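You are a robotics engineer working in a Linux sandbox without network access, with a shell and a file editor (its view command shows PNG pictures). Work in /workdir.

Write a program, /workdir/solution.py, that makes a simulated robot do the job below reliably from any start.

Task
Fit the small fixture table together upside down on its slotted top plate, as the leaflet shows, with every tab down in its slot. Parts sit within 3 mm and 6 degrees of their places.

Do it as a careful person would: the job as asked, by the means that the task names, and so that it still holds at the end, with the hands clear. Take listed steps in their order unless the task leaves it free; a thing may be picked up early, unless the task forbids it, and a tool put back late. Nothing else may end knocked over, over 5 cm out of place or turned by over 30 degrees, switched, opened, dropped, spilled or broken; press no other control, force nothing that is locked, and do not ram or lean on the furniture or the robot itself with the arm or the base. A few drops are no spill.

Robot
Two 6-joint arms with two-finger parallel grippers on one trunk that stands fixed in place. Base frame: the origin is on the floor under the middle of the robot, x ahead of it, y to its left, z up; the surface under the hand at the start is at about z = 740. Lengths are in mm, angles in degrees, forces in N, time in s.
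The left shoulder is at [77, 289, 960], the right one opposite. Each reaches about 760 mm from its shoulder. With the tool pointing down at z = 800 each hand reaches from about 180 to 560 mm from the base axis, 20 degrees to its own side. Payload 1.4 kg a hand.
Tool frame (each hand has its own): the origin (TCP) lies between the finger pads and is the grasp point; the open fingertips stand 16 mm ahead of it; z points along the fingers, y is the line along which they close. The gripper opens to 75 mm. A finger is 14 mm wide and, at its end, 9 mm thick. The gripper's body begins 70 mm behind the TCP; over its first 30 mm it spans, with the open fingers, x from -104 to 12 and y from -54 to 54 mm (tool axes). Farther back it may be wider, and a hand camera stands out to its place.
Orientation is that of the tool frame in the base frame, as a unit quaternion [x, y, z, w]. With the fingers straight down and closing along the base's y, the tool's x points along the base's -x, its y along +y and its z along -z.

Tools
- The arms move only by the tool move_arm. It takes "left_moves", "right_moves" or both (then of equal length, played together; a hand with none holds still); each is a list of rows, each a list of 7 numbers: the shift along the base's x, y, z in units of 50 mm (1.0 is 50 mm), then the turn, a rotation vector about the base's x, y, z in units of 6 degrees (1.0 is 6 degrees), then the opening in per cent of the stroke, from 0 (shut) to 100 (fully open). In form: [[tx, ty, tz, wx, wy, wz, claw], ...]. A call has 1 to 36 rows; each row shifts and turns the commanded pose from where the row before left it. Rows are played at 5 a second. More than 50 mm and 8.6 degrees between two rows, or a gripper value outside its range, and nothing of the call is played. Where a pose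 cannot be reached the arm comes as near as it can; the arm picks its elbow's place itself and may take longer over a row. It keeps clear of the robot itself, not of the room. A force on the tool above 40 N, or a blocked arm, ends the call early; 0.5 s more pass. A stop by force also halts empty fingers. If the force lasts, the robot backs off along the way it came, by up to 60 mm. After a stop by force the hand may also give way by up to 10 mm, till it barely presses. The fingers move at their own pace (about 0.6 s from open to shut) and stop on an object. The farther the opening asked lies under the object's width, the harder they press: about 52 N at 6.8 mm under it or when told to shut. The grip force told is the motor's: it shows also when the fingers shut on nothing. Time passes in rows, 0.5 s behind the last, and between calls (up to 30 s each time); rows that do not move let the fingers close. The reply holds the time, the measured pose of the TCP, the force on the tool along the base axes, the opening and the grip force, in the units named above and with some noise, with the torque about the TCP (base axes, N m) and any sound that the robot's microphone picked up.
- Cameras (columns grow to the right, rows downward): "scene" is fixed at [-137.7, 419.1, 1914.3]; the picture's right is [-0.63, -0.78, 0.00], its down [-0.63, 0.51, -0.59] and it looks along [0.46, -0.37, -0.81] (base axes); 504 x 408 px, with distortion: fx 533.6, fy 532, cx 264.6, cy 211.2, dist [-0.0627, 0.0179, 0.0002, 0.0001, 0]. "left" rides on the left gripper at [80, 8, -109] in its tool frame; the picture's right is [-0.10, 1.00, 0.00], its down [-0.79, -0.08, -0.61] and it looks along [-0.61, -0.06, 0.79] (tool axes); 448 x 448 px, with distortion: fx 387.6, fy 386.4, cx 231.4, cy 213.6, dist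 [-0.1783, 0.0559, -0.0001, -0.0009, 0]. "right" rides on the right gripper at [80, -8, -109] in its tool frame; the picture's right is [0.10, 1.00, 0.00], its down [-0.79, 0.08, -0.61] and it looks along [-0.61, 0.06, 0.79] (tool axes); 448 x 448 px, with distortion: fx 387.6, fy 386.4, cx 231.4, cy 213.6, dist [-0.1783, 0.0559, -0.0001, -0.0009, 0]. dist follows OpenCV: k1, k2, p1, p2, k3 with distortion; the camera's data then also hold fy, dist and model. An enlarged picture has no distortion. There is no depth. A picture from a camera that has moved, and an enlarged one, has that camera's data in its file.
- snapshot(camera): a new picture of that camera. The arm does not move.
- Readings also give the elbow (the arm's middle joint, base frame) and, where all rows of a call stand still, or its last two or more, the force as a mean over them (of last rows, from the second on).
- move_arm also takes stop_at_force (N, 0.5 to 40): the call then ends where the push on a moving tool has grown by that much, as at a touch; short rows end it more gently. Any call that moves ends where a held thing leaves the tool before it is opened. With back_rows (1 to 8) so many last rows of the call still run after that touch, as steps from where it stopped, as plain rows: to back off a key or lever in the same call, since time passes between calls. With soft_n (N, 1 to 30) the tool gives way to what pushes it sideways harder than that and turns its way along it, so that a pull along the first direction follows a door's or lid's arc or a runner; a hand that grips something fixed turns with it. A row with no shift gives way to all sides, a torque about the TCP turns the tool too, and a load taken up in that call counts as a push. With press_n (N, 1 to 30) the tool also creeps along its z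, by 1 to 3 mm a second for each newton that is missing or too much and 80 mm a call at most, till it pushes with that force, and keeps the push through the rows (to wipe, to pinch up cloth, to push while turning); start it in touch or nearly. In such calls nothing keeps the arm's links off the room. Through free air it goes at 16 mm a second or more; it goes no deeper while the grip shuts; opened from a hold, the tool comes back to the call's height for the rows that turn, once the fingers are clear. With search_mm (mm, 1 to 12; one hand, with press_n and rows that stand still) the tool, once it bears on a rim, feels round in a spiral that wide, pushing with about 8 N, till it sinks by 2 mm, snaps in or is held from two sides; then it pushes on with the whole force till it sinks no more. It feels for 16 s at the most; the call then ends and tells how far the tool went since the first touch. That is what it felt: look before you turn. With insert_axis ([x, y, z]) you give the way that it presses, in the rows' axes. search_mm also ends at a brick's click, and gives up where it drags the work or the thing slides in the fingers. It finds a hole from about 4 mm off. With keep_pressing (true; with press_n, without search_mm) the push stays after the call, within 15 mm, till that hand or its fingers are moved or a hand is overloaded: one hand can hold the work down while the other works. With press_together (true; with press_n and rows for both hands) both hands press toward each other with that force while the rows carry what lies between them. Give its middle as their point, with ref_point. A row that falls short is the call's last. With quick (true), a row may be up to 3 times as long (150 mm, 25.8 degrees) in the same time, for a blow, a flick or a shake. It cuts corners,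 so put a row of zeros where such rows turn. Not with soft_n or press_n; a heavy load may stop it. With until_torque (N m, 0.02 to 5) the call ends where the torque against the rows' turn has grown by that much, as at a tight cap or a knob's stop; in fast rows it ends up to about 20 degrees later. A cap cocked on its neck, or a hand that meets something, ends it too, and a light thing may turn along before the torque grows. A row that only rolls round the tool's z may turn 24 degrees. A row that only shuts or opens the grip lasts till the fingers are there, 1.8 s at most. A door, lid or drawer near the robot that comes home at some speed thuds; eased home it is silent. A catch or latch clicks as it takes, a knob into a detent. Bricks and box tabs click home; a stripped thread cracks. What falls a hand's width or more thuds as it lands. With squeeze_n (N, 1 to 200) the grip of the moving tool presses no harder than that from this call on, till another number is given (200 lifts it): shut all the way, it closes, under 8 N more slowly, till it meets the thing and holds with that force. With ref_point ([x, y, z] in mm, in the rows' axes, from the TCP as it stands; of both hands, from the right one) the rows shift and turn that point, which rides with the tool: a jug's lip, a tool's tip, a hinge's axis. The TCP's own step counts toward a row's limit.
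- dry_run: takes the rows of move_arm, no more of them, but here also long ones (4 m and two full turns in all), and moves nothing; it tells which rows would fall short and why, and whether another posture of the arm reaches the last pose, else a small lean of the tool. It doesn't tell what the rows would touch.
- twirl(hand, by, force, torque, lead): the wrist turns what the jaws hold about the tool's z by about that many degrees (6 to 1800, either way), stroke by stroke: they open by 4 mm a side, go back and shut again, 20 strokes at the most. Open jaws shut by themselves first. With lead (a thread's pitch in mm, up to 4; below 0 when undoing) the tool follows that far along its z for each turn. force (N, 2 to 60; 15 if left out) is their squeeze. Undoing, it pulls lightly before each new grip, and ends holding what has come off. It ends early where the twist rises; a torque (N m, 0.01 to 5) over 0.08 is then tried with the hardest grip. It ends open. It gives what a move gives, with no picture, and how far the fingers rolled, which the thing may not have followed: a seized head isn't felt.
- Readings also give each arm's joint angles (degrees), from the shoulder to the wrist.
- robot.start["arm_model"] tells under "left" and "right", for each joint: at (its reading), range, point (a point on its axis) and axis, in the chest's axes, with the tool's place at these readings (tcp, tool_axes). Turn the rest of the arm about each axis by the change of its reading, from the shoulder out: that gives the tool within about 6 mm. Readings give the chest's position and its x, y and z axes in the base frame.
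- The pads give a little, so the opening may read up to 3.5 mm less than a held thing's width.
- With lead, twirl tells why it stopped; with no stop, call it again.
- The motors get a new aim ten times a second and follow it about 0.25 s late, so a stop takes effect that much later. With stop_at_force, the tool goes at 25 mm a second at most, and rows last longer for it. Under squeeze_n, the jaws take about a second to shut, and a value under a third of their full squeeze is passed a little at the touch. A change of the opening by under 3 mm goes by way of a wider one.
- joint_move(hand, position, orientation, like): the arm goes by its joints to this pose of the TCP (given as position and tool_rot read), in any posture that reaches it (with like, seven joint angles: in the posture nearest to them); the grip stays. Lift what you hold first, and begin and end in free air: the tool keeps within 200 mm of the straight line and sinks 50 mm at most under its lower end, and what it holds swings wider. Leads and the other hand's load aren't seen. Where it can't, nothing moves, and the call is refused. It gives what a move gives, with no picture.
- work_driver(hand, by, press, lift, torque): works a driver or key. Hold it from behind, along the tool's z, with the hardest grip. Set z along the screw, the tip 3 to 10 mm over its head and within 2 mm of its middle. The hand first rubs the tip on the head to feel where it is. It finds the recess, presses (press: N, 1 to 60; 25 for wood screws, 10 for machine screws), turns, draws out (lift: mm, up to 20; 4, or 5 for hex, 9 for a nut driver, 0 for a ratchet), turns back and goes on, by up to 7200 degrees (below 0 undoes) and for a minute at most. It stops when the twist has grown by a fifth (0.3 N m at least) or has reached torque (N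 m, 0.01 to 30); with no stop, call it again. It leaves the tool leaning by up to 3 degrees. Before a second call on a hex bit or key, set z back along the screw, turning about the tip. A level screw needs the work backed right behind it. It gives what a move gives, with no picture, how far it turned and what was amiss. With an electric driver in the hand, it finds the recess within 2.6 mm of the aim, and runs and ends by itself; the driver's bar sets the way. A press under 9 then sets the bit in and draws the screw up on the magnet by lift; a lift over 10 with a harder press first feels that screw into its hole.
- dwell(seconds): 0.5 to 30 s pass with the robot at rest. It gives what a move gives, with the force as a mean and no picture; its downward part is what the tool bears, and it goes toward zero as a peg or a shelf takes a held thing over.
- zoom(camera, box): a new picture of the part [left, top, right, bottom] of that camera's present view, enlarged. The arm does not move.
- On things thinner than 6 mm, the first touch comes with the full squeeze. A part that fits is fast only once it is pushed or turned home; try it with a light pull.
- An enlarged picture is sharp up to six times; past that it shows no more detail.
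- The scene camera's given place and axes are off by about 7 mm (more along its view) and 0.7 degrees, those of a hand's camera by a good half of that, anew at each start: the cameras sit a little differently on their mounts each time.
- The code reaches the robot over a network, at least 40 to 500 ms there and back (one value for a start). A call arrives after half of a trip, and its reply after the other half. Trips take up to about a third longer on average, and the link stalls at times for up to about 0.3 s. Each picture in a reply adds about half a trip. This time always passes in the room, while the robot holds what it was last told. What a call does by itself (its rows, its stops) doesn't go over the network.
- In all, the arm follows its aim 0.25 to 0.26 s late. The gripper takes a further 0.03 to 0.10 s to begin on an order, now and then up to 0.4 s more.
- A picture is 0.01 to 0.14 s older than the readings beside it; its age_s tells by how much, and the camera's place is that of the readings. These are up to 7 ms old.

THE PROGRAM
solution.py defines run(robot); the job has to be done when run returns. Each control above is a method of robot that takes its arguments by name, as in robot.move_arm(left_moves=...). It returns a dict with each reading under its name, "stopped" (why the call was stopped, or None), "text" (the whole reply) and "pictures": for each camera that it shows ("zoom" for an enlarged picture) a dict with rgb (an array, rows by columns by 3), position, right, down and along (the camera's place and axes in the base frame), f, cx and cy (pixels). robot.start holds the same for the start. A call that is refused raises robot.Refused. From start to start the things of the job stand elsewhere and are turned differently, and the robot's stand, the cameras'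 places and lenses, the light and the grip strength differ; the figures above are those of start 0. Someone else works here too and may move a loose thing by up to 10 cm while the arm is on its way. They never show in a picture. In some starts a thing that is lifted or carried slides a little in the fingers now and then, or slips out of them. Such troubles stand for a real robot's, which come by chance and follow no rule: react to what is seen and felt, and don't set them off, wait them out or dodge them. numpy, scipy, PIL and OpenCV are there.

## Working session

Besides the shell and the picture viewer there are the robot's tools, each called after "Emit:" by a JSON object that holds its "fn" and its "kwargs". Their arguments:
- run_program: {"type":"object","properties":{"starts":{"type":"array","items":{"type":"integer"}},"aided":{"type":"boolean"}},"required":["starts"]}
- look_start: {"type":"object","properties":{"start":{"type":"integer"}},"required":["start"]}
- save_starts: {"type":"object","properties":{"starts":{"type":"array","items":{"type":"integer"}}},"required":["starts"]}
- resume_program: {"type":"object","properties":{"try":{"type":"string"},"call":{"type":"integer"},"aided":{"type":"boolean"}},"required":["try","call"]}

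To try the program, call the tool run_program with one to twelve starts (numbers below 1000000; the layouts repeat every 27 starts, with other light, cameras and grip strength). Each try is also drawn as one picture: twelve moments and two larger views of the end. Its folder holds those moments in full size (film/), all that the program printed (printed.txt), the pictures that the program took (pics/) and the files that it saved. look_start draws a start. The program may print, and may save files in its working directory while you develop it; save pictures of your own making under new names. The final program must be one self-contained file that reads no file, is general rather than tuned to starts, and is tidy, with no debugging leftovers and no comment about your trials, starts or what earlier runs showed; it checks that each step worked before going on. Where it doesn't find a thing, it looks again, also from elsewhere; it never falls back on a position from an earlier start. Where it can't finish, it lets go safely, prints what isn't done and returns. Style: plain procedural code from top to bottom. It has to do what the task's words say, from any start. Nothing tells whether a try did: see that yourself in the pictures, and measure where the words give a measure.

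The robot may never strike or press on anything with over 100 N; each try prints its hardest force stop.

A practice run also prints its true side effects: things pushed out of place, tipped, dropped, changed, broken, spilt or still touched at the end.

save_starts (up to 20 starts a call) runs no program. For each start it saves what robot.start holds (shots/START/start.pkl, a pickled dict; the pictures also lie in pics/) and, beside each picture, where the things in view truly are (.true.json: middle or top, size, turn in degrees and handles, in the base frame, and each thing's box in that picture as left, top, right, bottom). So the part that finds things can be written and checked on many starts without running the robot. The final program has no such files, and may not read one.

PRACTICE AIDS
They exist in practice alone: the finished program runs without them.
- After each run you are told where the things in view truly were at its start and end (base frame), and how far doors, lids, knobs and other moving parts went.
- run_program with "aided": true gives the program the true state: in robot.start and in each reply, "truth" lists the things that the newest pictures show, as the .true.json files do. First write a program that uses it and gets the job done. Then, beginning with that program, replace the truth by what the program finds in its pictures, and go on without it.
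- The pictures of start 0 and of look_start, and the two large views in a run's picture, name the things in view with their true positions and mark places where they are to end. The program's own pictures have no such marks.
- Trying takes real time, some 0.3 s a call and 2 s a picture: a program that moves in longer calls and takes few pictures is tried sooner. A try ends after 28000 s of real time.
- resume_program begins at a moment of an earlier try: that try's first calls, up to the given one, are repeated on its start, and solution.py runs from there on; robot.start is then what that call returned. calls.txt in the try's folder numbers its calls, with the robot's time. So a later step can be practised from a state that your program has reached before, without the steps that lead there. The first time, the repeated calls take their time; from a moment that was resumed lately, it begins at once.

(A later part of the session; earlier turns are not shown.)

```bash
cd /workdir && cat src/30_motion.py src/40_survey.py
```

```text
# ---------------------------------------------------------------- room for the hand
def hand_points(opening):
    """Points on the fingers, the gripper's body and the camera, in the tool's frame."""
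    points = [grid((-104, 12), (-54, 54), (-62, -62), step=12), grid((72, 102), (-21, 21), (-134, -104), step=10),
              grid((12, 72), (-8, 8), (-112, -112), step=12)]
    for z in np.linspace(FINGER[0, 0], FINGER[-1, 0], 20):
        back, front, thick = (np.interp(z, FINGER[:, 0], FINGER[:, i]) for i in (1, 2, 3))
        finger = grid((back, front), (opening / 2, opening / 2 + thick), (z, z))
        points += [finger, finger * [1, -1, 1]]
    return np.vstack(points)


def part_points(kind):
    """Points on a part, in its own frame."""
    if kind == "leg":
        return grid((-LEG / 2, LEG / 2), (-LEG / 2, LEG / 2), (-LEG_HIGH, 0), step=16)
    return grid((-SHEETS[kind]["length"] / 2, SHEETS[kind]["length"] / 2), (0, 0), (-BODY - TAB, 0), step=10)


def gap(points, boxes):
    """The least distance from the points to the boxes."""
    return min([np.linalg.norm(np.maximum(np.abs(carry(inv(T), points)) - half, 0), axis=1).min()
                for T, half in boxes] + [np.inf])


def in_hand(arm):
    """The held part's pose in the tool's frame."""
    return true_mount(arm) @ arm["held"]["seen"]


def way_up(arm, T, points):
    """Joint angles from the tool pose T straight up, till these points are above all things or the reach ends."""
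    way, missing = [], TRAVEL_HEIGHT - carry(T, points)[:, 2].min()
    for height in np.linspace(0, max(missing, 0), int(max(missing, 0) // 25) + 2 * (missing > 0) + (missing <= 0)):
        q = joints_for(arm, shift(0, 0, height) @ T)
        if way and slack(arm, q) < 2:
            break
        way.append(q)
    return way


def lifted(arm, q, points):
    """The joint angles q with the shoulder raised till these points are above all things."""
    q = q.copy()
    while carry(true_pose(arm, q), points)[:, 2].min() < TRAVEL_HEIGHT - 2 and q[1] > -30:
        q[1], q[3] = q[1] - 1, max(q[3], min(q[3] + 1, 82))
    return q


# ---------------------------------------------------------------- moving
def play(job, arm, rows, **options):
    """Plays rows of [shift in mm, turn in degrees] with the arm's present opening."""
    claw = min(100.0, 100 * arm["opening"] / WIDE_OPEN)
    rows = [[*map(float, np.array(row) / [50, 50, 50, 6, 6, 6]), float(claw)] for row in rows]
    for first in range(0, len(rows), 36):
        job["reply"] = job["robot"].move_arm(**{arm["side"] + "_moves": rows[first:first + 36]}, **options)
        if job["reply"]["stopped"]:
            arm["aim"] = joints_now(job, arm)
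            raise Mishap(f"the {arm['side']} arm was stopped: {job['reply']['stopped']}")


def joints_now(job, arm):
    q = inverse(arm, read_pose(job["reply"], arm["side"]))
    return np.array(job["reply"][arm["side"] + "_joint angles"])[JOINTS] if q is None else q


def where(job, arm):
    """The tool's true pose now."""
    return true_pose(arm, joints_now(job, arm))


def opening_now(job, arm):
    return job["reply"][arm["side"] + "_gripper_width"]


def step_between(A, B):
    return np.r_[B[:3, 3] - A[:3, 3], twist(B @ inv(A))[3:]]


def steer(job, arm, keys, rest=0, speed=40):
    """Takes the joints' aim through the keys: joint angles, each with the least number of rows to spend on it."""
    rows, last = [], forward(arm, arm["aim"])[0]
    for q, count in keys:
        start = arm["aim"]
        while True:
            poses = [last] + [forward(arm, start + (q - start) * (i + 1) / count)[0] for i in range(count)]
            steps = np.array([step_between(A, B) for A, B in zip(poses, poses[1:])])
            if (np.linalg.norm(steps.reshape(-1, 2, 3), axis=2) <= [speed, 8.4]).all():
                break
            count += 1
        rows += list(steps)
        arm["aim"], last = q, poses[-1]
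    play(job, arm, rows + [np.zeros(6)] * rest)


def loaded(arm, q, force=(0, 0, 0), at=(0, 0, 0), torque=(0, 0, 0)):
    """The aim at which the soft joints rest at q, carry the held part and push with a force at a point of it."""
    T, points, axes = forward(arm, q)
    torques = axes @ torque
    if arm["held"]:
        part = T @ in_hand(arm)
        for point, push in (((0, 0, -18), (0, 0, 9.81 * MASS[arm["held"]["kind"]])), (at, force)):
            torques = torques + np.cross(axes, (carry(part, point) - points) / 1000) @ push
    return q + np.degrees(torques / STIFFNESS)


def aim_for(arm, T, **push):
    q = joints_for(arm, T)
    if slack(arm, q) < -3:
        raise Mishap(f"a pose is out of the {arm['side']} arm's reach")
    return loaded(arm, q, **push)


def settle(job, arm, T, gain=0.6):
    """Learns from an arm that rests in free air how far its aim has to lead for the tool to be at T."""
    arm["aim"] = arm["aim"] - gain * (joints_for(arm, T) - joints_now(job, arm))


def travel(job, arm, T):
    """Up, across above all things, and straight down to the tool pose T."""
    points = hand_points(max(arm["opening"], opening_now(job, arm)))[::3]
    if arm["held"]:
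        points = np.vstack([points, carry(in_hand(arm), part_points(arm["held"]["kind"]))])
    aim_for(arm, T)
    up, down = way_up(arm, where(job, arm), points), way_up(arm, T, points)[::-1]
    up[0] = joints_now(job, arm)
    count = int(np.abs(down[0] - up[-1]).max() // 7) + 2
    across = [lifted(arm, q, points) for q in np.linspace(up[-1], down[0], count)]
    keys = [(loaded(arm, q), 1) for q in up[1:] + across + down]
    if arm["held"]:
        keys[0], keys[-1] = (keys[0][0], 3), (keys[-1][0], 3)
    steer(job, arm, keys, rest=1)
    settle(job, arm, T)


def set_claw(job, arm, opening):
    arm["opening"] = opening
    play(job, arm, [np.zeros(6)])


def outward(arm):
    return 1 if arm["side"] == "left" else -1


def fan_pose(arm, heading, radius, z, tilt):
    """A tool pose at this distance from the arm's base, facing away from it; the heading counts outward."""
    return shift(*arm["points"][0][:2], 0, outward(arm) * heading) @ tool_pose(radius, 0, z, 0, tilt)


def park(job, arm):
    if not arm["parked"]:
        travel(job, arm, fan_pose(arm, 40, 260, 980, 0))
    arm["parked"] = True


def take_turn(job, arm):
    """Gets the other arm out of this one's way."""
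    for other in job["arms"]:
        if other is not arm:
            park(job, other)
    arm["parked"] = False


def look(job, arm):
    """A picture from the hand, with the joints' readings and the camera's pose by the arm's model."""
    pic = job["robot"].snapshot(camera=arm["side"])["pictures"][arm["side"]]
    prepare(pic, arm, opening_now(job, arm))
    pic["side"], pic["joints"] = arm["side"], inverse(arm, camera_pose(pic) @ inv(arm["mount"]))
    if pic["joints"] is None:
        pic["joints"] = joints_now(job, arm)
    pic["camera"] = true_pose(arm, pic["joints"]) @ true_mount(arm)
    return pic


# ---------------------------------------------------------------- looking round
def within_reach(arm, T):
    """The tool pose T, drawn towards the arm as far as need be."""
    back = shift(0, 0, 0, bearing(arm, T[:3, 3]))[:3, 0]
    for distance in range(0, 300, 15):
        if slack(arm, joints_for(arm, shift(*(-distance * back)) @ T)) > 5:
            return shift(*(-distance * back)) @ T
    return None


def fan_views(job, arm, second):
    """Pictures of all the bench that an arm reaches; the second round looks from other places."""
    take_turn(job, arm)
    arm["opening"] = WIDE_OPEN if second else 0.0
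    views = [(heading, 160, 1040, 11) for heading in (20, 0, -20, -40, -60)]
    views += [(heading, 320, 1040, 14) for heading in (-30, -10, 10)]
    pics = []
    for heading, radius, z, tilt in views:
        travel(job, arm, fan_pose(arm, heading + 10 * second, radius, z, tilt))
        pics.append(look(job, arm))
    return pics


def sight_plate(job, arm, pic):
    """Notes where a picture shows the plate, if it does."""
    seen = find_plate(pic)
    if seen is None:
        return False
    if job["plate"] is None:
        job["plate"] = level(pic["camera"] @ seen, BENCH + PLATE[2])
    if (pic["camera"] @ seen)[:3, 0] @ job["plate"][:3, 0] < 0:
        seen = seen @ shift(0, 0, 0, 180)
    arm["sights"].append((pic["joints"], joint_load(arm, pic["joints"]), seen))
    return True


def calibrate(job):
    """Fits the plate's place and both arms' errors to all sights of the plate."""
    def misses(x):
        plate, out = shift(x[0], x[1], BENCH + PLATE[2], x[2]), [x[3:]]
        for arm, errors in zip(job["arms"], x[3:].reshape(2, -1) * ERROR_SPREAD):
            mount = arm["mount"] @ turn(errors[16:])
            if arm["tips"] is not None:
                tips = carry(inv(mount), FINGERTIPS)
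                out.append(np.ravel(tips[:, :2] / tips[:, 2:] - arm["tips"]) / 0.002)
            for q, load, seen in arm["sights"]:
                camera = model_pose(arm, q, load, errors) @ mount
                spread = np.array([0.5, 0.5, 0.7, 0.25, 0.25, 0.15]) * max(1, np.linalg.norm(seen[:3, 3]) / 280) ** 2
                out.append(twist(inv(plate) @ camera @ seen) / spread)
        return np.concatenate(out)
    first = np.r_[job["plate"][:2, 3], yaw_of(job["plate"]), np.ravel([arm["errors"] / ERROR_SPREAD for arm in job["arms"]])]
    x = least_squares(misses, first, method="lm", max_nfev=200).x
    job["plate"] = shift(x[0], x[1], BENCH + PLATE[2], x[2])
    for arm, errors in zip(job["arms"], x[3:].reshape(2, -1) * ERROR_SPREAD):
        arm["errors"] = errors


def study_plate(job, arm):
    """Looks at the plate from several sides, to learn the arm's errors."""
    take_turn(job, arm)
    arm["opening"], pics = WIDE_OPEN, []
    for heading, back, z, tilt in ((0, 80, 920, 10), (0, 130, 885, 35), (-65, 50, 885, 12), (-30, 40, 885, 28),
                                   (30, 40, 885, 28), (65, 50, 885, 12)):
        middle = job["plate"][:3, 3]
        T = within_reach(arm, shift(*middle[:2], 0, bearing(arm, middle) + heading) @ tool_pose(-back, 0, z, 0, tilt))
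        if T is not None:
            travel(job, arm, T)
            pics.append(look(job, arm))
            if sight_plate(job, arm, pics[-1]) and len(arm["sights"]) < 4:
                calibrate(job)
    if len(pics) > 2:
        arm["tips"] = find_fingertips(arm, pics)
    calibrate(job)


def bare_spots(job, pics):
    """Places on the bench around which some picture shows nothing but the bench's own colour."""
    step = 8
    cells = np.mgrid[150:720:step, -640:640:step].transpose(1, 2, 0)
    points = np.dstack([cells, np.full(cells.shape[:2], BENCH)])
    around = np.abs(carry(inv(job["plate"]), points)[..., :2]) - np.array(PLATE[:2]) / 2
    around = (around.max(2) > 12) & (around.max(2) < 60)
    bare = np.zeros(cells.shape[:2], bool)
    for side in HANDS:
        views = []
        for pic in [pic for pic in pics if pic["side"] == side]:
            pixels = project(pic, carry(inv(pic["camera"]), points))
            red, green, blue = (np.log(sample(colour, pixels)) for colour in pic["colours"])
            views.append((np.dstack([red - green, blue - green, green / 7]), in_sight(pic, pixels)))
        known = np.vstack([tints[seen & around] for tints, seen in views] + [np.zeros((0, 3))])
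        for tints, seen in views if len(known) else []:
            bare |= seen & (np.abs(tints - np.median(known, 0)) < 0.045).all(2)
    disc = cv2.getStructuringElement(cv2.MORPH_ELLIPSE, (11, 11))
    bare = cv2.erode(bare.astype(np.uint8), disc, borderValue=0) > 0
    return cells[::3, ::3][bare[::3, ::3]].astype(float)


def take_stock(job, pics):
    """Lists the loose parts that these pictures show; True if none is missing."""
    fitted = fitted_boxes(job)
    placed = [part for part in job["loose"] if part["seat"] is not None]
    legs = [("leg", T) for T in find_legs(pics)]
    found = legs + find_sheets(pics, [box_of(*leg) for leg in legs] + fitted)
    found = [(kind, T) for kind, T in found if gap([T[:3, 3] * [1, 1, 0] + [0, 0, BENCH]], [(job["plate"], np.array(PLATE) / 2)]) > 12]
    job["loose"], complete = placed, True
    for kinds in (["leg"], ["long rib", "long apron"], ["cross rib", "short apron"]):
        wanted = sum(len(free_seats(job, kind)) for kind in kinds)
        parts = [dict(kind=kind, pose=T, seat=None, relayed=False) for kind, T in found if kind in kinds][:wanted]
        job["loose"] = job["loose"] + parts
        complete &= len(parts) == wanted
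    for part in job["loose"]:
        if part["kind"] != "leg" and part["seat"] is None and all(
                gap([part["pose"][:3, 3]], [box_of("long rib", groove)]) > 15 for groove in job["grooves"]):
            job["grooves"].append(part["pose"])
    job["bare"] = bare_spots(job, pics)
    return complete


def survey(job):
    """Finds the plate and the loose parts, and on the first time the arms' errors."""
    pics = []
    for second in (False, True):
        for arm in sorted(job["arms"], key=lambda arm: arm["parked"]):
            views = fan_views(job, arm, second)
            pics += views
            if len(arm["sights"]) < 5:
                for pic in views:
                    sight_plate(job, arm, pic)
                if job["plate"] is not None:
                    calibrate(job)
                    study_plate(job, arm)
        if all(len(arm["sights"]) >= 5 for arm in job["arms"]):
            for pic in pics:
                arm = job["arms"][HANDS.index(pic["side"])]
                pic["camera"] = true_pose(arm, pic["joints"]) @ true_mount(arm)
            if take_stock(job, pics) or second:
                return
    raise Mishap("the plate was not found")


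def see_plate(job, arm):
    """Takes a picture and sets the plate, with what stands in it, where this arm now sees it."""
    pic = look(job, arm)
    eye, job["plate"] = pic["camera"][:3, 3], level(job["plate"], BENCH + PLATE[2])
    boxes = fitted_boxes(job) + [box_of(part["kind"], part["pose"]) for part in job["loose"]]
    if arm["held"]:
        boxes.append(box_of(arm["held"]["kind"], pic["camera"] @ arm["held"]["seen"]))
    model = moved(job["plate"], PLATE_MODEL)
    rows = [model[unblocked(model[:, :3], eye, boxes, 2.5)]]
    for i, (kind, seat) in enumerate(job["fitted"]):
        if kind == "cross rib" or kind == "long rib" and len(job["fitted"]) > 2:
            top = moved(job["plate"] @ seat, top_model(kind, 6))
            rows.append(top[unblocked(top[:, :3], eye, boxes[:i] + boxes[i + 1:], -0.3) & unblocked(top[:, :3] + [0, 0, 3], eye, boxes, 2)])
    pivot = shift(*(pic["camera"] @ inv(true_mount(arm)))[:2, 3], BENCH + 25)
    model, prior = moved(inv(pivot), np.vstack(rows)), inv(pic["camera"]) @ pivot
    model = model[in_sight(pic, project(pic, carry(prior, model[:, :3])), -60)]
    for reach, turned in ((5, 0), (20, 6)):
        spans = [span(reach, 1 + reach // 20)] * 2 + [span(2, 2), [0], [0], span(turned, 1.5)]
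        seen, share, count, doubt = refine(pic, search(pic, prior, model[::2], spans), model, prior,
                                           [reach, reach, 2, 0.25, 0.25, 0.5 + turned])
        if share > 0.6 and count > 40:
            job["plate"] = pic["camera"] @ seen @ inv(pivot) @ job["plate"]
            NOTE(job, "plate", pic, seen, model, "%.2f %d" % (share, count), twist(inv(prior) @ seen), doubt[:3])
            return pic
        NOTE(job, "plate?", pic, seen, model, "%.2f %d" % (share, count), twist(inv(prior) @ seen), doubt[:3])
    raise Mishap("the plate is not where it was")
```

```bash
cd /workdir && cat src/50_plan.py src/60_pick.py
```

```text
# ---------------------------------------------------------------- planning
def seats_of(kind):
    """Where the parts of a kind belong, in the plate's frame."""
    if kind == "leg":
        return [shift(x, y, LEG_HIGH) for x in (-CELL_X, CELL_X) for y in (-CELL_Y, CELL_Y)]
    return [shift(x, y, BODY, yaw) for x, y, yaw in SHEETS[kind]["places"]]


def free_seats(job, kind):
    taken = [seat for _, seat in job["fitted"]] + [part["seat"] for part in job["loose"] if part["seat"] is not None]
    return [seat for seat in seats_of(kind) if all(np.linalg.norm(seat[:3, 3] - other[:3, 3]) > 1 for other in taken)]


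def fitted_boxes(job):
    return [box_of(kind, job["plate"] @ seat) for kind, seat in job["fitted"]]


def grip_pose(kind, grip):
    """The tool in the frame of a part, set off so that the slanted pads lie evenly over the place to hold."""
    tilt, back = grip
    if kind == "leg":
        return tool_pose(0.35 * tilt - 8, 0, -18, 0, tilt)
    return tool_pose(min(0.6 * tilt - 14, 3) - back, 0, -6.5, 0, tilt)


def width_of(kind):
    return LEG if kind == "leg" else THICK


def stance(job, arm, part, pose, grip, margin):
    """The best way for an arm to hold a part at a pose with this grip: its cost, the pose turned so
    that the hand faces along its x, and the loose legs that are in the way."""
    kind, best = part["kind"], (np.inf, None, [])
    others = [other for other in job["loose"] if other is not part]
    fixed = fitted_boxes(job) + [box_of(other["kind"], other["pose"]) for other in others if other["kind"] != "leg"]
    for yaw in range(0, 360, 90 if kind == "leg" else 180):
        A = pose @ shift(0, 0, 0, yaw)
        roll = abs((yaw_of(A) - bearing(arm, A[:3, 3]) + 180) % 360 - 180)
        room = slack(arm, joints_for(arm, A @ grip_pose(kind, grip))) - margin if roll < 125 else -1
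        if room < 0:
            continue
        hand = carry(A @ grip_pose(kind, grip), hand_points(width_of(kind) + 20))
        bulk = hand[np.linalg.norm(hand - A[:3, 3], axis=1) > 60]
        if gap(hand, fixed) < 2 or gap(bulk, fixed) < 7 or bulk[:, 2].min() < BENCH + 28:
            continue
        hand = np.vstack([hand, carry(A, part_points(kind))])
        gaps = [(gap(hand, [box_of("leg", leg["pose"])]), leg) for leg in others if leg["kind"] == "leg"]
        cost = 1.5 * max(0, 12 - room) + roll / 30 + sum(14 if d < 11 else max(0, 20 - d) for d, _ in gaps)
        if cost < best[0]:
            best = (cost, A, [leg for d, leg in gaps if d < 11])
    return best


def stances(job, part, pose, margin):
    grips = GRIPS + LONG_GRIPS * part["kind"].startswith("long")
    return {(i, grip): stance(job, arm, part, pose, grip, margin) for i, arm in enumerate(job["arms"]) for grip in grips}


def best_move(job, part, takes, puts):
    """The best way to bring a part from one pose to another in one grip, from the stances at both."""
    costs = {(i, (tilt, back)): takes[i, (tilt, back)][0] + puts[i, (tilt, back)][0]
             + 0.3 * abs(tilt - 20) + 1.5 * max(0, tilt - 36) + back / 5 for i, (tilt, back) in takes}
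    i, grip = key = min(costs, key=costs.get)
    return dict(cost=costs[key], part=part, arm=job["arms"][i], grip=grip, source=takes[key][1], goal=puts[key][1],
                blockers=takes[key][2] + puts[key][2], seat=None, onward=False)


def resting_places(job, part):
    """Where a part could be set down: a sheet in an empty groove, a leg on the bare bench, clear of the work."""
    if part["kind"] != "leg":
        return [pose for pose in job["grooves"]
                if all(np.abs(carry(inv(pose), other["pose"][:3, 3])[1]) > 15 for other in job["loose"] if other["kind"] != "leg")]
    boxes = [box_of(other["kind"], other["pose"]) for other in job["loose"] if other is not part]
    boxes.append((job["plate"], np.array(PLATE) / 2))
    spots = [spot for spot in job["bare"] if gap([(*spot, BENCH + 20)], boxes) > 48]
    return [shift(*spot, BENCH + LEG_HIGH, 0) for spot in spots if np.linalg.norm(spot - part["pose"][:2, 3]) > 30]


def relay(job, part, takes, puts):
    """The first half of the best way to bring a part to a seat by way of another seat or a resting place."""
    places = [(pose, None) for pose in resting_places(job, part)]
    if part["kind"] != "leg":
        places += [(job["plate"] @ seat, seat) for seat in free_seats(job, part["kind"])]
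    places.sort(key=lambda place: max(np.linalg.norm(place[0][:2, 3] - arm["points"][0][:2]) for arm in job["arms"]))
    best = dict(cost=np.inf)
    for pose, seat in places[:8]:
        there = stances(job, part, pose, 5 if seat is None else 7)
        first, second = best_move(job, part, takes, there), best_move(job, part, there, puts)
        if first["cost"] + second["cost"] + 22 < best["cost"]:
            best = dict(first, cost=first["cost"] + second["cost"] + 22, seat=seat, onward=True)
    return best


def clear_away(job, leg, move):
    """A move that takes a leg out of the way of the hand and the part in another move."""
    takes, plate = stances(job, leg, leg["pose"], 3), job["plate"][:3, 3]
    hand = carry(grip_pose(move["part"]["kind"], move["grip"]), hand_points(WIDE_OPEN)[::5])
    swept = np.vstack([carry(move[end], hand) for end in ("source", "goal")])
    places = [pose for pose in resting_places(job, leg) if gap(swept, [box_of("leg", pose)]) > 35]
    racks = [box_of(part["kind"], part["pose"]) for part in job["loose"] if part["kind"] != "leg"]
    places.sort(key=lambda pose: np.linalg.norm(pose[:3, 3] - leg["pose"][:3, 3]) / 4
                - min(gap([pose[:3, 3]], racks + [(job["plate"], np.array(PLATE) / 2)]), 130))
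    moves = [best_move(job, leg, takes, stances(job, leg, pose, 5)) for pose in places[:10]]
    return min(moves, key=lambda option: option["cost"], default=dict(cost=np.inf))


def next_move(job, kind):
    """What to move next so that a part of this kind gets into its seat."""
    parts, seats = [part for part in job["loose"] if part["kind"] == kind], free_seats(job, kind)
    if not parts:
        raise Mishap(f"no {kind} is to be seen")
    takes = [stances(job, part, part["pose"], 3) for part in parts]
    puts = [stances(job, parts[0], job["plate"] @ seat, 7) for seat in seats]
    moves = [[dict(best_move(job, part, take, put), seat=seat) for seat, put in zip(seats, puts)] for part, take in zip(parts, takes)]
    costs = np.minimum([[move["cost"] for move in row] for row in moves], 100)
    pairs = list(zip(*linear_sum_assignment(costs)))
    if kind == "leg":
        pairs.sort(key=lambda pair: -(job["plate"] @ seats[pair[1]])[0, 3])
    else:
        pairs.sort(key=lambda pair: (parts[pair[0]]["seat"] is None, -costs[pair]))
    for i, j in pairs:
        move = moves[i][j]
        if move["cost"] > 24 and not parts[i]["relayed"]:
            move = min(move, relay(job, parts[i], takes[i], puts[j]), key=lambda option: option["cost"])
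        for _ in range(3):
            if move["cost"] < np.inf and move["blockers"]:
                move = clear_away(job, move["blockers"][0], move)
        if move["cost"] < np.inf and not move["blockers"]:
            return move
    raise Mishap(f"no way was found to bring a {kind} to its seat")


# ---------------------------------------------------------------- taking and letting go
def face(pose, like, kind):
    """The pose of a part, turned by its symmetry to head as nearly as it can like another."""
    part = 90 if kind == "leg" else 180
    return pose @ shift(0, 0, 0, part * round((yaw_of(like) - yaw_of(pose)) / part))


def go_to_view(job, arm, kind, pose):
    """Brings the open hand to where its camera sees the whole top of a part at this pose."""
    back, up = (35, 75) if kind == "leg" else (SHEETS[kind]["length"] / 2 - 12, 95)
    arm["opening"] = WIDE_OPEN
    for farther, tilt in ((0, 10), (30, 16), (65, 22), (100, 28)):
        T = level(pose, pose[2, 3]) @ tool_pose(-back - farther, 0, up, 0, tilt)
        if slack(arm, joints_for(arm, T)) > 4:
            return travel(job, arm, T)
    T = within_reach(arm, level(pose, pose[2, 3]) @ tool_pose(-back, 0, up, 0, 18))
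    if T is None:
        raise Mishap(f"the {arm['side']} arm can't get a view of a {kind}")
    return travel(job, arm, T)


def inspect(job, arm, part, expected):
    """Looks at a loose part from close by. Returns its pose, or None if it is of another kind than was thought."""
    kind = part["kind"]
    go_to_view(job, arm, kind, expected)
    others = [box_of(other["kind"], other["pose"]) for other in job["loose"] if other is not part] + fitted_boxes(job)
    if part["seat"] is not None:
        pic = see_plate(job, arm)
        return face(job["plate"] @ part["seat"], expected, kind)
    pic = look(job, arm)
    found = [("leg", T) for T in find_legs([pic])] if kind == "leg" else find_sheets([pic], others)
    found = [(what, face(T, expected, kind)) for what, T in found
             if (np.abs(carry(inv(expected), T[:3, 3])[:2]) < (40 if kind == "leg" else [30, 15])).all()]
    if not found:
        raise Mishap(f"a {kind} is not where it was seen")
    part["kind"], pose = min(found, key=lambda find: np.linalg.norm(find[1][:3, 3] - expected[:3, 3]))
    fit, share = fit_top(pic, part["kind"], pose, 3, others)
    part["pose"] = fit if share > 0.5 else pose
    NOTE(job, "inspect", pic, inv(pic["camera"]) @ part["pose"], top_model(part["kind"]), part["kind"], "%.2f" % share, twist(inv(expected) @ pose), twist(inv(pose) @ part["pose"]), DEBUG[-1:] and [d[0] for d in DEBUG if 0])
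    return part["pose"] if part["kind"] == kind and np.abs(twist(inv(expected) @ pose)[[0, 1, 5]]).max() < 12 else None


def held_model(kind):
    """The edges by which a part is seen in the hand."""
    if kind != "leg":
        return top_model(kind, 3)
    edge, low = LEG / 2, -LEG_HIGH
    return np.vstack([top_model(kind), line((-edge, -12, low), (-edge, 12, low), (0, 0, -1), 2)])


def see_held(job, arm, pic):
    """Corrects, from a picture, where the held part sits before the camera."""
    held, model = arm["held"], held_model(arm["held"]["kind"])
    pic = dict(pic, hidden=np.arange(448)[:, None] + np.zeros(448) > 345)
    if held["kind"] == "leg":
        spans, spread = [span(3, 0.5), span(1, 0.5), span(10, 0.5), [0], [0], [0]], [2, 1, 5, 0.2, 1, 0.3]
    else:
        spans, spread = [[0], span(1.5, 0.25), [0], [0], [0], span(0.5, 0.5)], [0.1, 1, 0.1, 0.1, 0.1, 0.4]
    seen, share, count, _ = refine(pic, search(pic, held["seen"], model, spans), model, held["seen"], spread, (3, 2, 2))
    NOTE(job, "held", pic, seen, model, "%.2f %d" % (share, count), twist(inv(held["seen"]) @ seen))
    if share > 0.4:
        held["seen"] = seen


def holds(job, arm, kind):
    return width_of(kind) - 4 < opening_now(job, arm) < width_of(kind) + 2.5


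def pick(job, move):
    """Takes the move's part in the hand; False if a close look has shown that the plan must change."""
    arm, part = move["arm"], move["part"]
    kind, grip = part["kind"], grip_pose(part["kind"], move["grip"])
    take_turn(job, arm)
    pose = inspect(job, arm, part, move["source"])
    if pose is None:
        return False
    arm["opening"] = width_of(kind) + 20
    T = pose @ grip
    travel(job, arm, shift(0, 0, 44 if kind == "leg" else 32) @ T)
    steer(job, arm, [(aim_for(arm, shift(0, 0, 30) @ T), 2), (aim_for(arm, shift(0, 0, 2) @ T), 4)], rest=1)
    NOTE(job, "above", None, None, None, twist(inv(shift(*T[:3, 3]) @ level(pose, 0) @ shift(*-pose[:2, 3], 0)) ) * 0 + step_between(T, where(job, arm)))
    if np.abs(step_between(T, where(job, arm))[:3]).max() > 9:
        raise Mishap(f"the fingers did not get down over a {kind}")
    settle(job, arm, shift(0, 0, 2) @ T)
    steer(job, arm, [(aim_for(arm, T), 1)])
    set_claw(job, arm, 0.0)
    if not holds(job, arm, kind):
        raise Mishap(f"the fingers closed on no {kind}")
    pic = look(job, arm)
    off = twist(grip @ inv(pic["camera"] @ inv(true_mount(arm))) @ pose)
    NOTE(job, "grasp", None, None, None, off, opening_now(job, arm))
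    arm["held"] = dict(kind=kind, part=part, seen=inv(grip @ true_mount(arm)) @ turn(off * [1, 0, 1, 0, 1, 0]), source=pose)
    see_held(job, arm, pic)
    job["loose"] = [other for other in job["loose"] if other is not part]
    return True


def let_go(job, arm):
    """Takes the load off the joints, opens the fingers a little and lifts the hand clear."""
    kind, arm["held"] = arm["held"]["kind"], None
    q = joints_now(job, arm)
    T = true_pose(arm, q)
    steer(job, arm, [(q, 2)])
    set_claw(job, arm, width_of(kind) + 12)
    steer(job, arm, [(aim_for(arm, shift(0, 0, height) @ T), 2) for height in (12, 26, 40)])
```

```bash
cd /workdir && cat src/70_fit.py src/80_run.py dev/hooks.py dev/mk.sh /tmp/x.py dev/ld.py
```

```text
# ---------------------------------------------------------------- fitting
# A held part is steered by its foot, the middle of its lower edge, relative to where the foot is to end:
# along x, across y, up z, and the turns about these: lean, pitch and yaw.
def foot_of(kind):
    return shift(0, 0, -LEG_HIGH if kind == "leg" else -BODY - TAB)


def tool_for(arm, goal, offset):
    foot = foot_of(arm["held"]["kind"])
    return goal @ foot @ turn(offset) @ inv(foot) @ inv(in_hand(arm))


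def offset_now(job, arm, goal):
    foot = foot_of(arm["held"]["kind"])
    return twist(inv(goal @ foot) @ where(job, arm) @ in_hand(arm) @ foot)


def feel(job, arm, goal, *steps):
    """Moves the held part's foot by steps of (offset, push along x, y, z and torque about z, rows).

    Returns the offset at which it has come to rest."""
    at = foot_of(arm["held"]["kind"])[:3, 3]
    steer(job, arm, [(aim_for(arm, tool_for(arm, goal, offset), force=goal[:3, :3] @ push[:3], at=at,
                              torque=(0, 0, push[3])), rows) for offset, push, rows in steps])
    NOTE(job, "  feel", None, None, None, np.array(steps[-1][0], float), "->", offset_now(job, arm, goal))
    if not holds(job, arm, arm["held"]["kind"]):
        raise Mishap(f"a {arm['held']['kind']} has slipped out of the fingers")
    return offset_now(job, arm, goal)


FREE = (0, 0, 0, 0)


def hover(job, arm, goal, offset):
    """Brings the held part to rest at an offset in free air, and takes out what the arm lags."""
    feel(job, arm, goal, (offset, FREE, 3), (offset, FREE, 1))
    settle(job, arm, tool_for(arm, goal, offset))


def wiggle(job, arm, goal, at, strength, lean=1.0):
    """Presses the held part down while pushing it to all sides in turn; at is where it rests."""
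    steps = []
    for i in range(12):
        c, s, slow = np.cos(np.pi * i / 3), np.sin(np.pi * i / 3), np.sin(np.pi * i / 6)
        offset = (0, 0, max(at[2] - 4 - i, 0), lean * np.cos(np.pi * i / 6), lean * slow * 0.6, 0)
        steps.append((offset, (strength * c, strength * s, -1.5 - strength, 0.08 * strength * slow), 1))
    return feel(job, arm, goal, *steps, (steps[-1][0][:3] + (0, 0, 0), (0, 0, -2 - strength, 0), 2))


def is_down(kind, at):
    """Whether a part at this offset has both tabs, or its foot, all the way down."""
    reach = 0 if kind == "leg" else SHEETS[kind]["tab_at"]
    return at[2] + reach * abs(np.sin(np.radians(at[4]))) < 1.8 and at[2] > -5 and np.abs(at[:2]).max() < 5


def slide_into_slots(job, arm, goal, attempt):
    """Lands a sheet askew beside its slots and drags it till first the low tab drops in and then the other."""
    kind, held = arm["held"]["kind"], arm["held"]
    sheet, end = SHEETS[kind], (1, -1, -1, 1)[attempt % 4]
    pitch, turning = end * (2.2 if kind.startswith("long") else 3.5), 0.1 + sheet["tab_at"] / 260
    if kind == "long rib":
        way = np.sign(goal[:2, 1] @ (goal[:2, 3] - arm["points"][0][:2])) * (-1) ** attempt
        start = np.array([-3.5 * end, -3.5 * way, 16, -3.5 * way, pitch, 0])
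        hover(job, arm, goal, start + [0, 0, 3, 0, 0, 0])
        at = feel(job, arm, goal, (start, FREE, 1), (start - [0, 0, 9, 0, 0, 0], (0, 0, -3, 0), 5))
    else:
        way = np.sign(goal[:2, 1] @ (goal[:2, 3] - job["plate"][:2, 3]))
        start = np.array([-3.5 * end, 0, 16, -3.5 * way, pitch, 0])
        hover(job, arm, goal, start + [0, 6 * way, 6, 0, 0, 0])
        at = feel(job, arm, goal, (start + [0, 0, 4, 0, 0, 0], (0, -1.2 * way, 0, 0), 4),
                  (start - [0, 0, 9, 0, 0, 0], (0, -1.2 * way, -3, 0), 5))
    landing = TAB - 0.6 + (sheet["tab_at"] + sheet["tab"] / 2) * abs(np.sin(np.radians(at[4])))
    if landing + 2 < at[2] < landing + 16:
        held["seen"] = held["seen"] @ shift(0, 0, landing - at[2])
        return False
    x, y = start[:2] - np.clip(at[:2] - start[:2], -3, 3) * [1, kind == "long rib"] - start[:2]
    lean = -3.5 * way
    at = feel(job, arm, goal, ((x - 3.5 * end, y + 4 * way, 5, lean, pitch, 0), (0, 0.5 * way, -3, 0), 7),
              ((x + 2 * end, y + 3 * way, 3, 0.7 * lean, pitch, 0), (end, 0.5 * way, -4, 0), 6))
    swing = 0.6 * lean if kind == "long rib" else 0
    at = feel(job, arm, goal, ((0, 0, 2, -swing / 2, 0.7 * pitch, 0), (0, 0, -4, 0), 3),
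              ((0, 0, 1, -swing, -0.5 * end, 0), (0, 0, -4, 0), 3),
              ((0, 0, 1, -swing, -0.5 * end, 0), (0, -1.5 * way, -4, turning * end * way), 6))
    if not is_down(kind, at):
        at = feel(job, arm, goal, ((0, 0, 1, 0.6 * lean, 0, 0), (0, 1.5 * way, -4, -turning * end * way), 8))
    at = feel(job, arm, goal, ((0, 0, 0, 0, 0, 0), (0, 0, -6, 0), 4))
    for strength in (2.0, 2.6):
        if not is_down(kind, at) and at[2] < 6:
            at = wiggle(job, arm, goal, at, strength, 2)
    return is_down(kind, at)


def sink(job, arm, goal, at):
    """Works a part that has found its way in all the way down; False if it stays stuck."""
    kind, strength = arm["held"]["kind"], 1.5
    for _ in range(9):
        if is_down(kind, at) or strength > 3.6:
            break
        before, at = at, wiggle(job, arm, goal, at, strength)
        strength += 0.5 * (at[2] > before[2] - 3)
    return is_down(kind, at) and is_down(kind, feel(job, arm, goal, ((0, 0, 0, 0, 0, 0), (0, 0, -6, 0), 3)))


def drop_into_notches(job, arm, goal, attempt):
    """Lowers a cross rib into the notches of the long ribs and on into its slots."""
    hover(job, arm, goal, (0, 0, BODY + 9, 0, 0, 0))
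    at = feel(job, arm, goal, ((0, 0, BODY + 6, 0, 0, 0), FREE, 1), ((0, 0, BODY - 6, 0, 0, 0), (0, 0, -2.5, 0), 6))
    return sink(job, arm, goal, at)


def drop_into_cell(job, arm, goal, attempt):
    """Dips one corner of a leg into its cell, pushes it into the cell's outer corner and stands it up."""
    sx, sy = np.sign(carry(inv(job["plate"]), goal[:3, 3])[:2] * [1, 1] @ (inv(goal) @ job["plate"])[:2, :2].T * 0
                     + (inv(goal) @ job["plate"])[:2, :2] @ np.sign(carry(inv(job["plate"]), goal[:3, 3])[:2]))
    sx, sy = (sx, sy) if attempt % 3 < 2 else (-sx, -sy)
    start = np.array([-3.5 * sx, -3.5 * sy, BODY + 10, -4 * sy, 4 * sx, 0])
    hover(job, arm, goal, start + [0, 0, 2, 0, 0, 0])
    feel(job, arm, goal, (start, FREE, 1), (start - [0, 0, 11, 0, 0, 0], (0, 0, -2.5, 0), 5))
    corner = np.array([2 * sx, 2 * sy, BODY - 3, -4 * sy, 4 * sx, 0])
    feel(job, arm, goal, (corner, (1.2 * sx, 1.2 * sy, -3, 0), 7))
    at = feel(job, arm, goal, (corner * [0.5, 0.5, 0.8, 0, 0, 0], (sx, sy, -3, 0), 5))
    return sink(job, arm, goal, at)


def fit_in(job, arm, seat, goal):
    """Brings the held part into a seat of the plate; goal is that seat as the hand is to face it."""
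    kind = arm["held"]["kind"]
    method = {"leg": drop_into_cell, "cross rib": drop_into_notches}.get(kind, slide_into_slots)
    outside = 6 * np.sign(goal[:2, 1] @ (goal[:2, 3] - job["plate"][:2, 3])) * kind.endswith("apron")
    above = (0, outside, BODY + 20, 0, 0, 0)
    travel(job, arm, tool_for(arm, goal, above))
    for attempt in range(6):
        see_held(job, arm, see_plate(job, arm))
        goal = face(job["plate"] @ seat, goal, kind)
        if method is slide_into_slots:
            feel(job, arm, goal, (above, FREE, 1))
        if method(job, arm, goal, attempt):
            return
        at = offset_now(job, arm, goal)
        feel(job, arm, goal, (at * [1, 1, 1, 0, 0, 0], FREE, 2), (at * [1, 1, 1, 0, 0, 0] + [0, 0, 12, 0, 0, 0], FREE, 3),
             (above, FREE, 5), (above, FREE, 1))
    raise Mishap(f"a {kind} does not go into its seat")


def set_down(job, arm, goal):
    """Stands the held part on the bench or in a groove of a rack."""
    kind = arm["held"]["kind"]
    travel(job, arm, tool_for(arm, goal, (0, 0, 20 if kind == "leg" else 32, 0, 0, 0)))
    if kind == "leg":
        feel(job, arm, goal, ((0, 0, 12, 0, 0, 0), FREE, 2), ((0, 0, 0, 0, 0, 0), (0, 0, -2.5, 0), 5))
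        return
    at = feel(job, arm, goal, ((0, 0, 24, 0, 0, 0), FREE, 2), ((0, 0, 8, 0, 0, 0), (0, 0, -2, 0), 6))
    for way in (1, -1, 1.6, -1.6):
        if at[2] > 10:
            at = feel(job, arm, goal, ((0, 3 * way, 11, -2 * way, 0, 0), (0, way, -2.5, 0), 6))
    at = feel(job, arm, goal, ((0, at[1], 0, 0, 0, 0), (0, 0, -3, 0), 4))
    if at[2] > 11:
        at = wiggle(job, arm, goal, at, 2)
    if at[2] > 11:
        raise Mishap(f"a {kind} does not go into a groove")


# ---------------------------------------------------------------- the job
def check_seated(job, arm, kind, seat, like):
    go_to_view(job, arm, kind, face(job["plate"] @ seat, like, kind))
    pic = see_plate(job, arm)
    return True


def carry_out(job, move):
    """Does one move: takes the part, brings it to its seat or resting place, and lets go."""
    arm, part, seat = move["arm"], move["part"], move["seat"]
    NOTE(job, "MOVE", None, None, None, part["kind"], arm["side"], move["grip"], move["source"][:2, 3], move["goal"][:2, 3], "seat" * (seat is not None), "onward" * move["onward"])
    if not pick(job, move):
        return
    if seat is None:
        set_down(job, arm, move["goal"])
    else:
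        fit_in(job, arm, seat, move["goal"])
    pose = where(job, arm) @ in_hand(arm)
    let_go(job, arm)
    if seat is None or move["onward"]:
        part.update(pose=level(pose, move["goal"][2, 3]), seat=seat, relayed=part["relayed"] or move["onward"])
        job["loose"].append(part)
    else:
        job["fitted"].append((part["kind"], seat))
        check_seated(job, arm, part["kind"], seat, move["goal"])


def assemble(job):
    for kind in [*SHEETS, "leg"]:
        while sum(what == kind for what, _ in job["fitted"]) < len(seats_of(kind)):
            carry_out(job, next_move(job, kind))


def new_job(robot):
    return dict(robot=robot, reply=robot.start, arms=[make_arm(robot.start, side) for side in HANDS],
                plate=None, loose=[], fitted=[], grooves=[], bare=[])


# ======== dev hooks
import pickle,time
np.set_printoptions(precision=2,suppress=True,linewidth=170)
LOG=[]; _LOGF=open('log.txt','w')
def say(*a): print(*a,file=_LOGF,flush=True)
def things(r):
    th=r.get('truth') or []; return th['things'] if isinstance(th,dict) else th
_look=look
def look(job,arm):
    pic=_look(job,arm); pic['side']=arm['side']; pic['n']=len(LOG); pic['t']=job['reply']['t']; pic['opening']=opening_now(job,arm)
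    LOG.append(dict({k:v for k,v in pic.items() if k not in('colours','slopes','hidden')},errors=arm['errors'].copy(),held=arm['held'] and dict(arm['held'])))
    return pic
def save(job,name='state'):
    pickle.dump({k:v for k,v in job.items() if k not in('robot','reply','pics')},open(name+'.pkl','wb'))
def dump(): pickle.dump(LOG,open('log.pkl','wb'))
def load(robot,f):
    job=pickle.load(open(f,'rb')); job.update(robot=robot,reply=robot.start); return job
def NOTE(job,tag,pic,T,model,*a):
    say('%6.1f'%job['reply']['t'],tag,('#%d'%pic['n'] if pic else ''),*[np.round(x,1) if isinstance(x,np.ndarray) else x for x in a])
    if pic is not None: LOG[pic['n']].setdefault('marks',[]).append((tag,project(pic,carry(T,model[:,:3]))))
NCALL=[0]
class Counting:
    def __init__(s,r): s.r=r; s.start=r.start; s.Refused=r.Refused
    def __getattr__(s,k):
        def f(**o): NCALL[0]+=1; return getattr(s.r,k)(**o)
        return f
_carry_out=carry_out
def carry_out(job,move):
    os.makedirs('states',exist_ok=True); save(job,'states/%d'%NCALL[0]); say('---- call',NCALL[0]); return _carry_out(job,move)
import os
cat /workdir/src/[1-8]*.py /workdir/dev/hooks.py /tmp/x.py > /workdir/solution.py
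def run(robot):
    job=new_job(Counting(robot))
    try:
        survey(job); say([(p['kind'],p['pose'][:2,3].round()) for p in job['loose']],len(job['bare']))
        assemble(job)
    except Mishap as m: print('MISHAP',m,job['reply']['t']); say('MISHAP',m)
    finally:
        save(job); dump()
import glob,pickle,sys,os,time
os.environ['OMP_NUM_THREADS']='1'
for f in sorted(glob.glob('/workdir/src/[1-8]*.py')): exec(compile(open(f).read(),f,'exec'))
np.set_printoptions(precision=2,suppress=True,linewidth=170)
def start_of(i): return pickle.load(open(f'/workdir/shots/{i}/start.pkl','rb'))
def log_of(n): return pickle.load(open(glob.glob(f'/workdir/runs/{n:03d}_*/log.pkl')[0],'rb'))
def draw(pic,items,s=2,mask=False,text=''):
    im=cv2.resize(pic['rgb'][:,:,::-1],None,fx=s,fy=s,interpolation=cv2.INTER_CUBIC)
    if mask:
        cs,_=cv2.findContours(cv2.resize(pic['hidden'].astype(np.uint8),None,fx=s,fy=s,interpolation=0),cv2.RETR_LIST,cv2.CHAIN_APPROX_NONE); cv2.drawContours(im,cs,-1,(255,0,255),1)
    for px,col in items:
        for u in px:
            if np.isfinite(u).all(): cv2.circle(im,tuple((((u+.5)*s-.5)*8).astype(int).tolist()),8,col,-1,cv2.LINE_AA,3)
    if text: cv2.putText(im,text,(3,14),0,0.45,(0,255,255),1)
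    return im
def sheet(ims,cols,name='a'):
    H=max(i.shape[0] for i in ims); W=max(i.shape[1] for i in ims); M=np.zeros((H*((len(ims)+cols-1)//cols),W*cols,3),np.uint8)
    for k,i in enumerate(ims): M[k//cols*H:k//cols*H+i.shape[0],k%cols*W:k%cols*W+i.shape[1]]=i
    cv2.imwrite(f'/workdir/view/{name}.png',M)
import json
def pic_of(run,name,arm=None,opening=5):
    f=glob.glob(f'/workdir/runs/{run}*/pics/{name}.json')[0]; p=json.load(open(f)); p['rgb']=cv2.imread(f[:-4]+'png')[:,:,::-1].copy()
    if arm:
        prepare(p,arm,opening); p['read']=camera_pose(p)@inv(arm['mount']); p['camera']=to_true(arm,p['read'])@true_mount(arm)
    return p
def run_of(pattern):
    d=glob.glob(f'/workdir/runs/{pattern}')[0]; return pickle.load(open(d+'/state2.pkl' if os.path.exists(d+'/state2.pkl') else d+'/state.pkl','rb')),pickle.load(open(d+'/log.pkl','rb'))
def ready(job,p,recal=True):
    arm=[a for a in job['arms'] if a['side']==p['side']][0]; p=dict(p); prepare(p,arm,p['opening'])
    if recal: p['camera']=model_pose(arm,p['joints'],joint_load(dict(arm,held=p.get('held')),p['joints']),arm['errors'])@true_mount(arm)
    return arm,p
def NOTE(*a): pass
def show(run,ns,cols=4,s=1,name='a'):
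    L=pickle.load(open(glob.glob(f'/workdir/runs/{run}')[0]+'/log.pkl','rb')); col={'plate':(0,255,255),'plate?':(255,0,255)}
    sheet([draw(L[n],[(px,col.get(t,(0,0,255))) for t,px in L[n].get('marks',[])],s,text=str(n)) for n in ns if n<len(L)],cols,name)
```

```bash
cd /workdir && sh dev/mk.sh && python -c "import ast;ast.parse(open('solution.py').read())"
```

```text
(no output)
```

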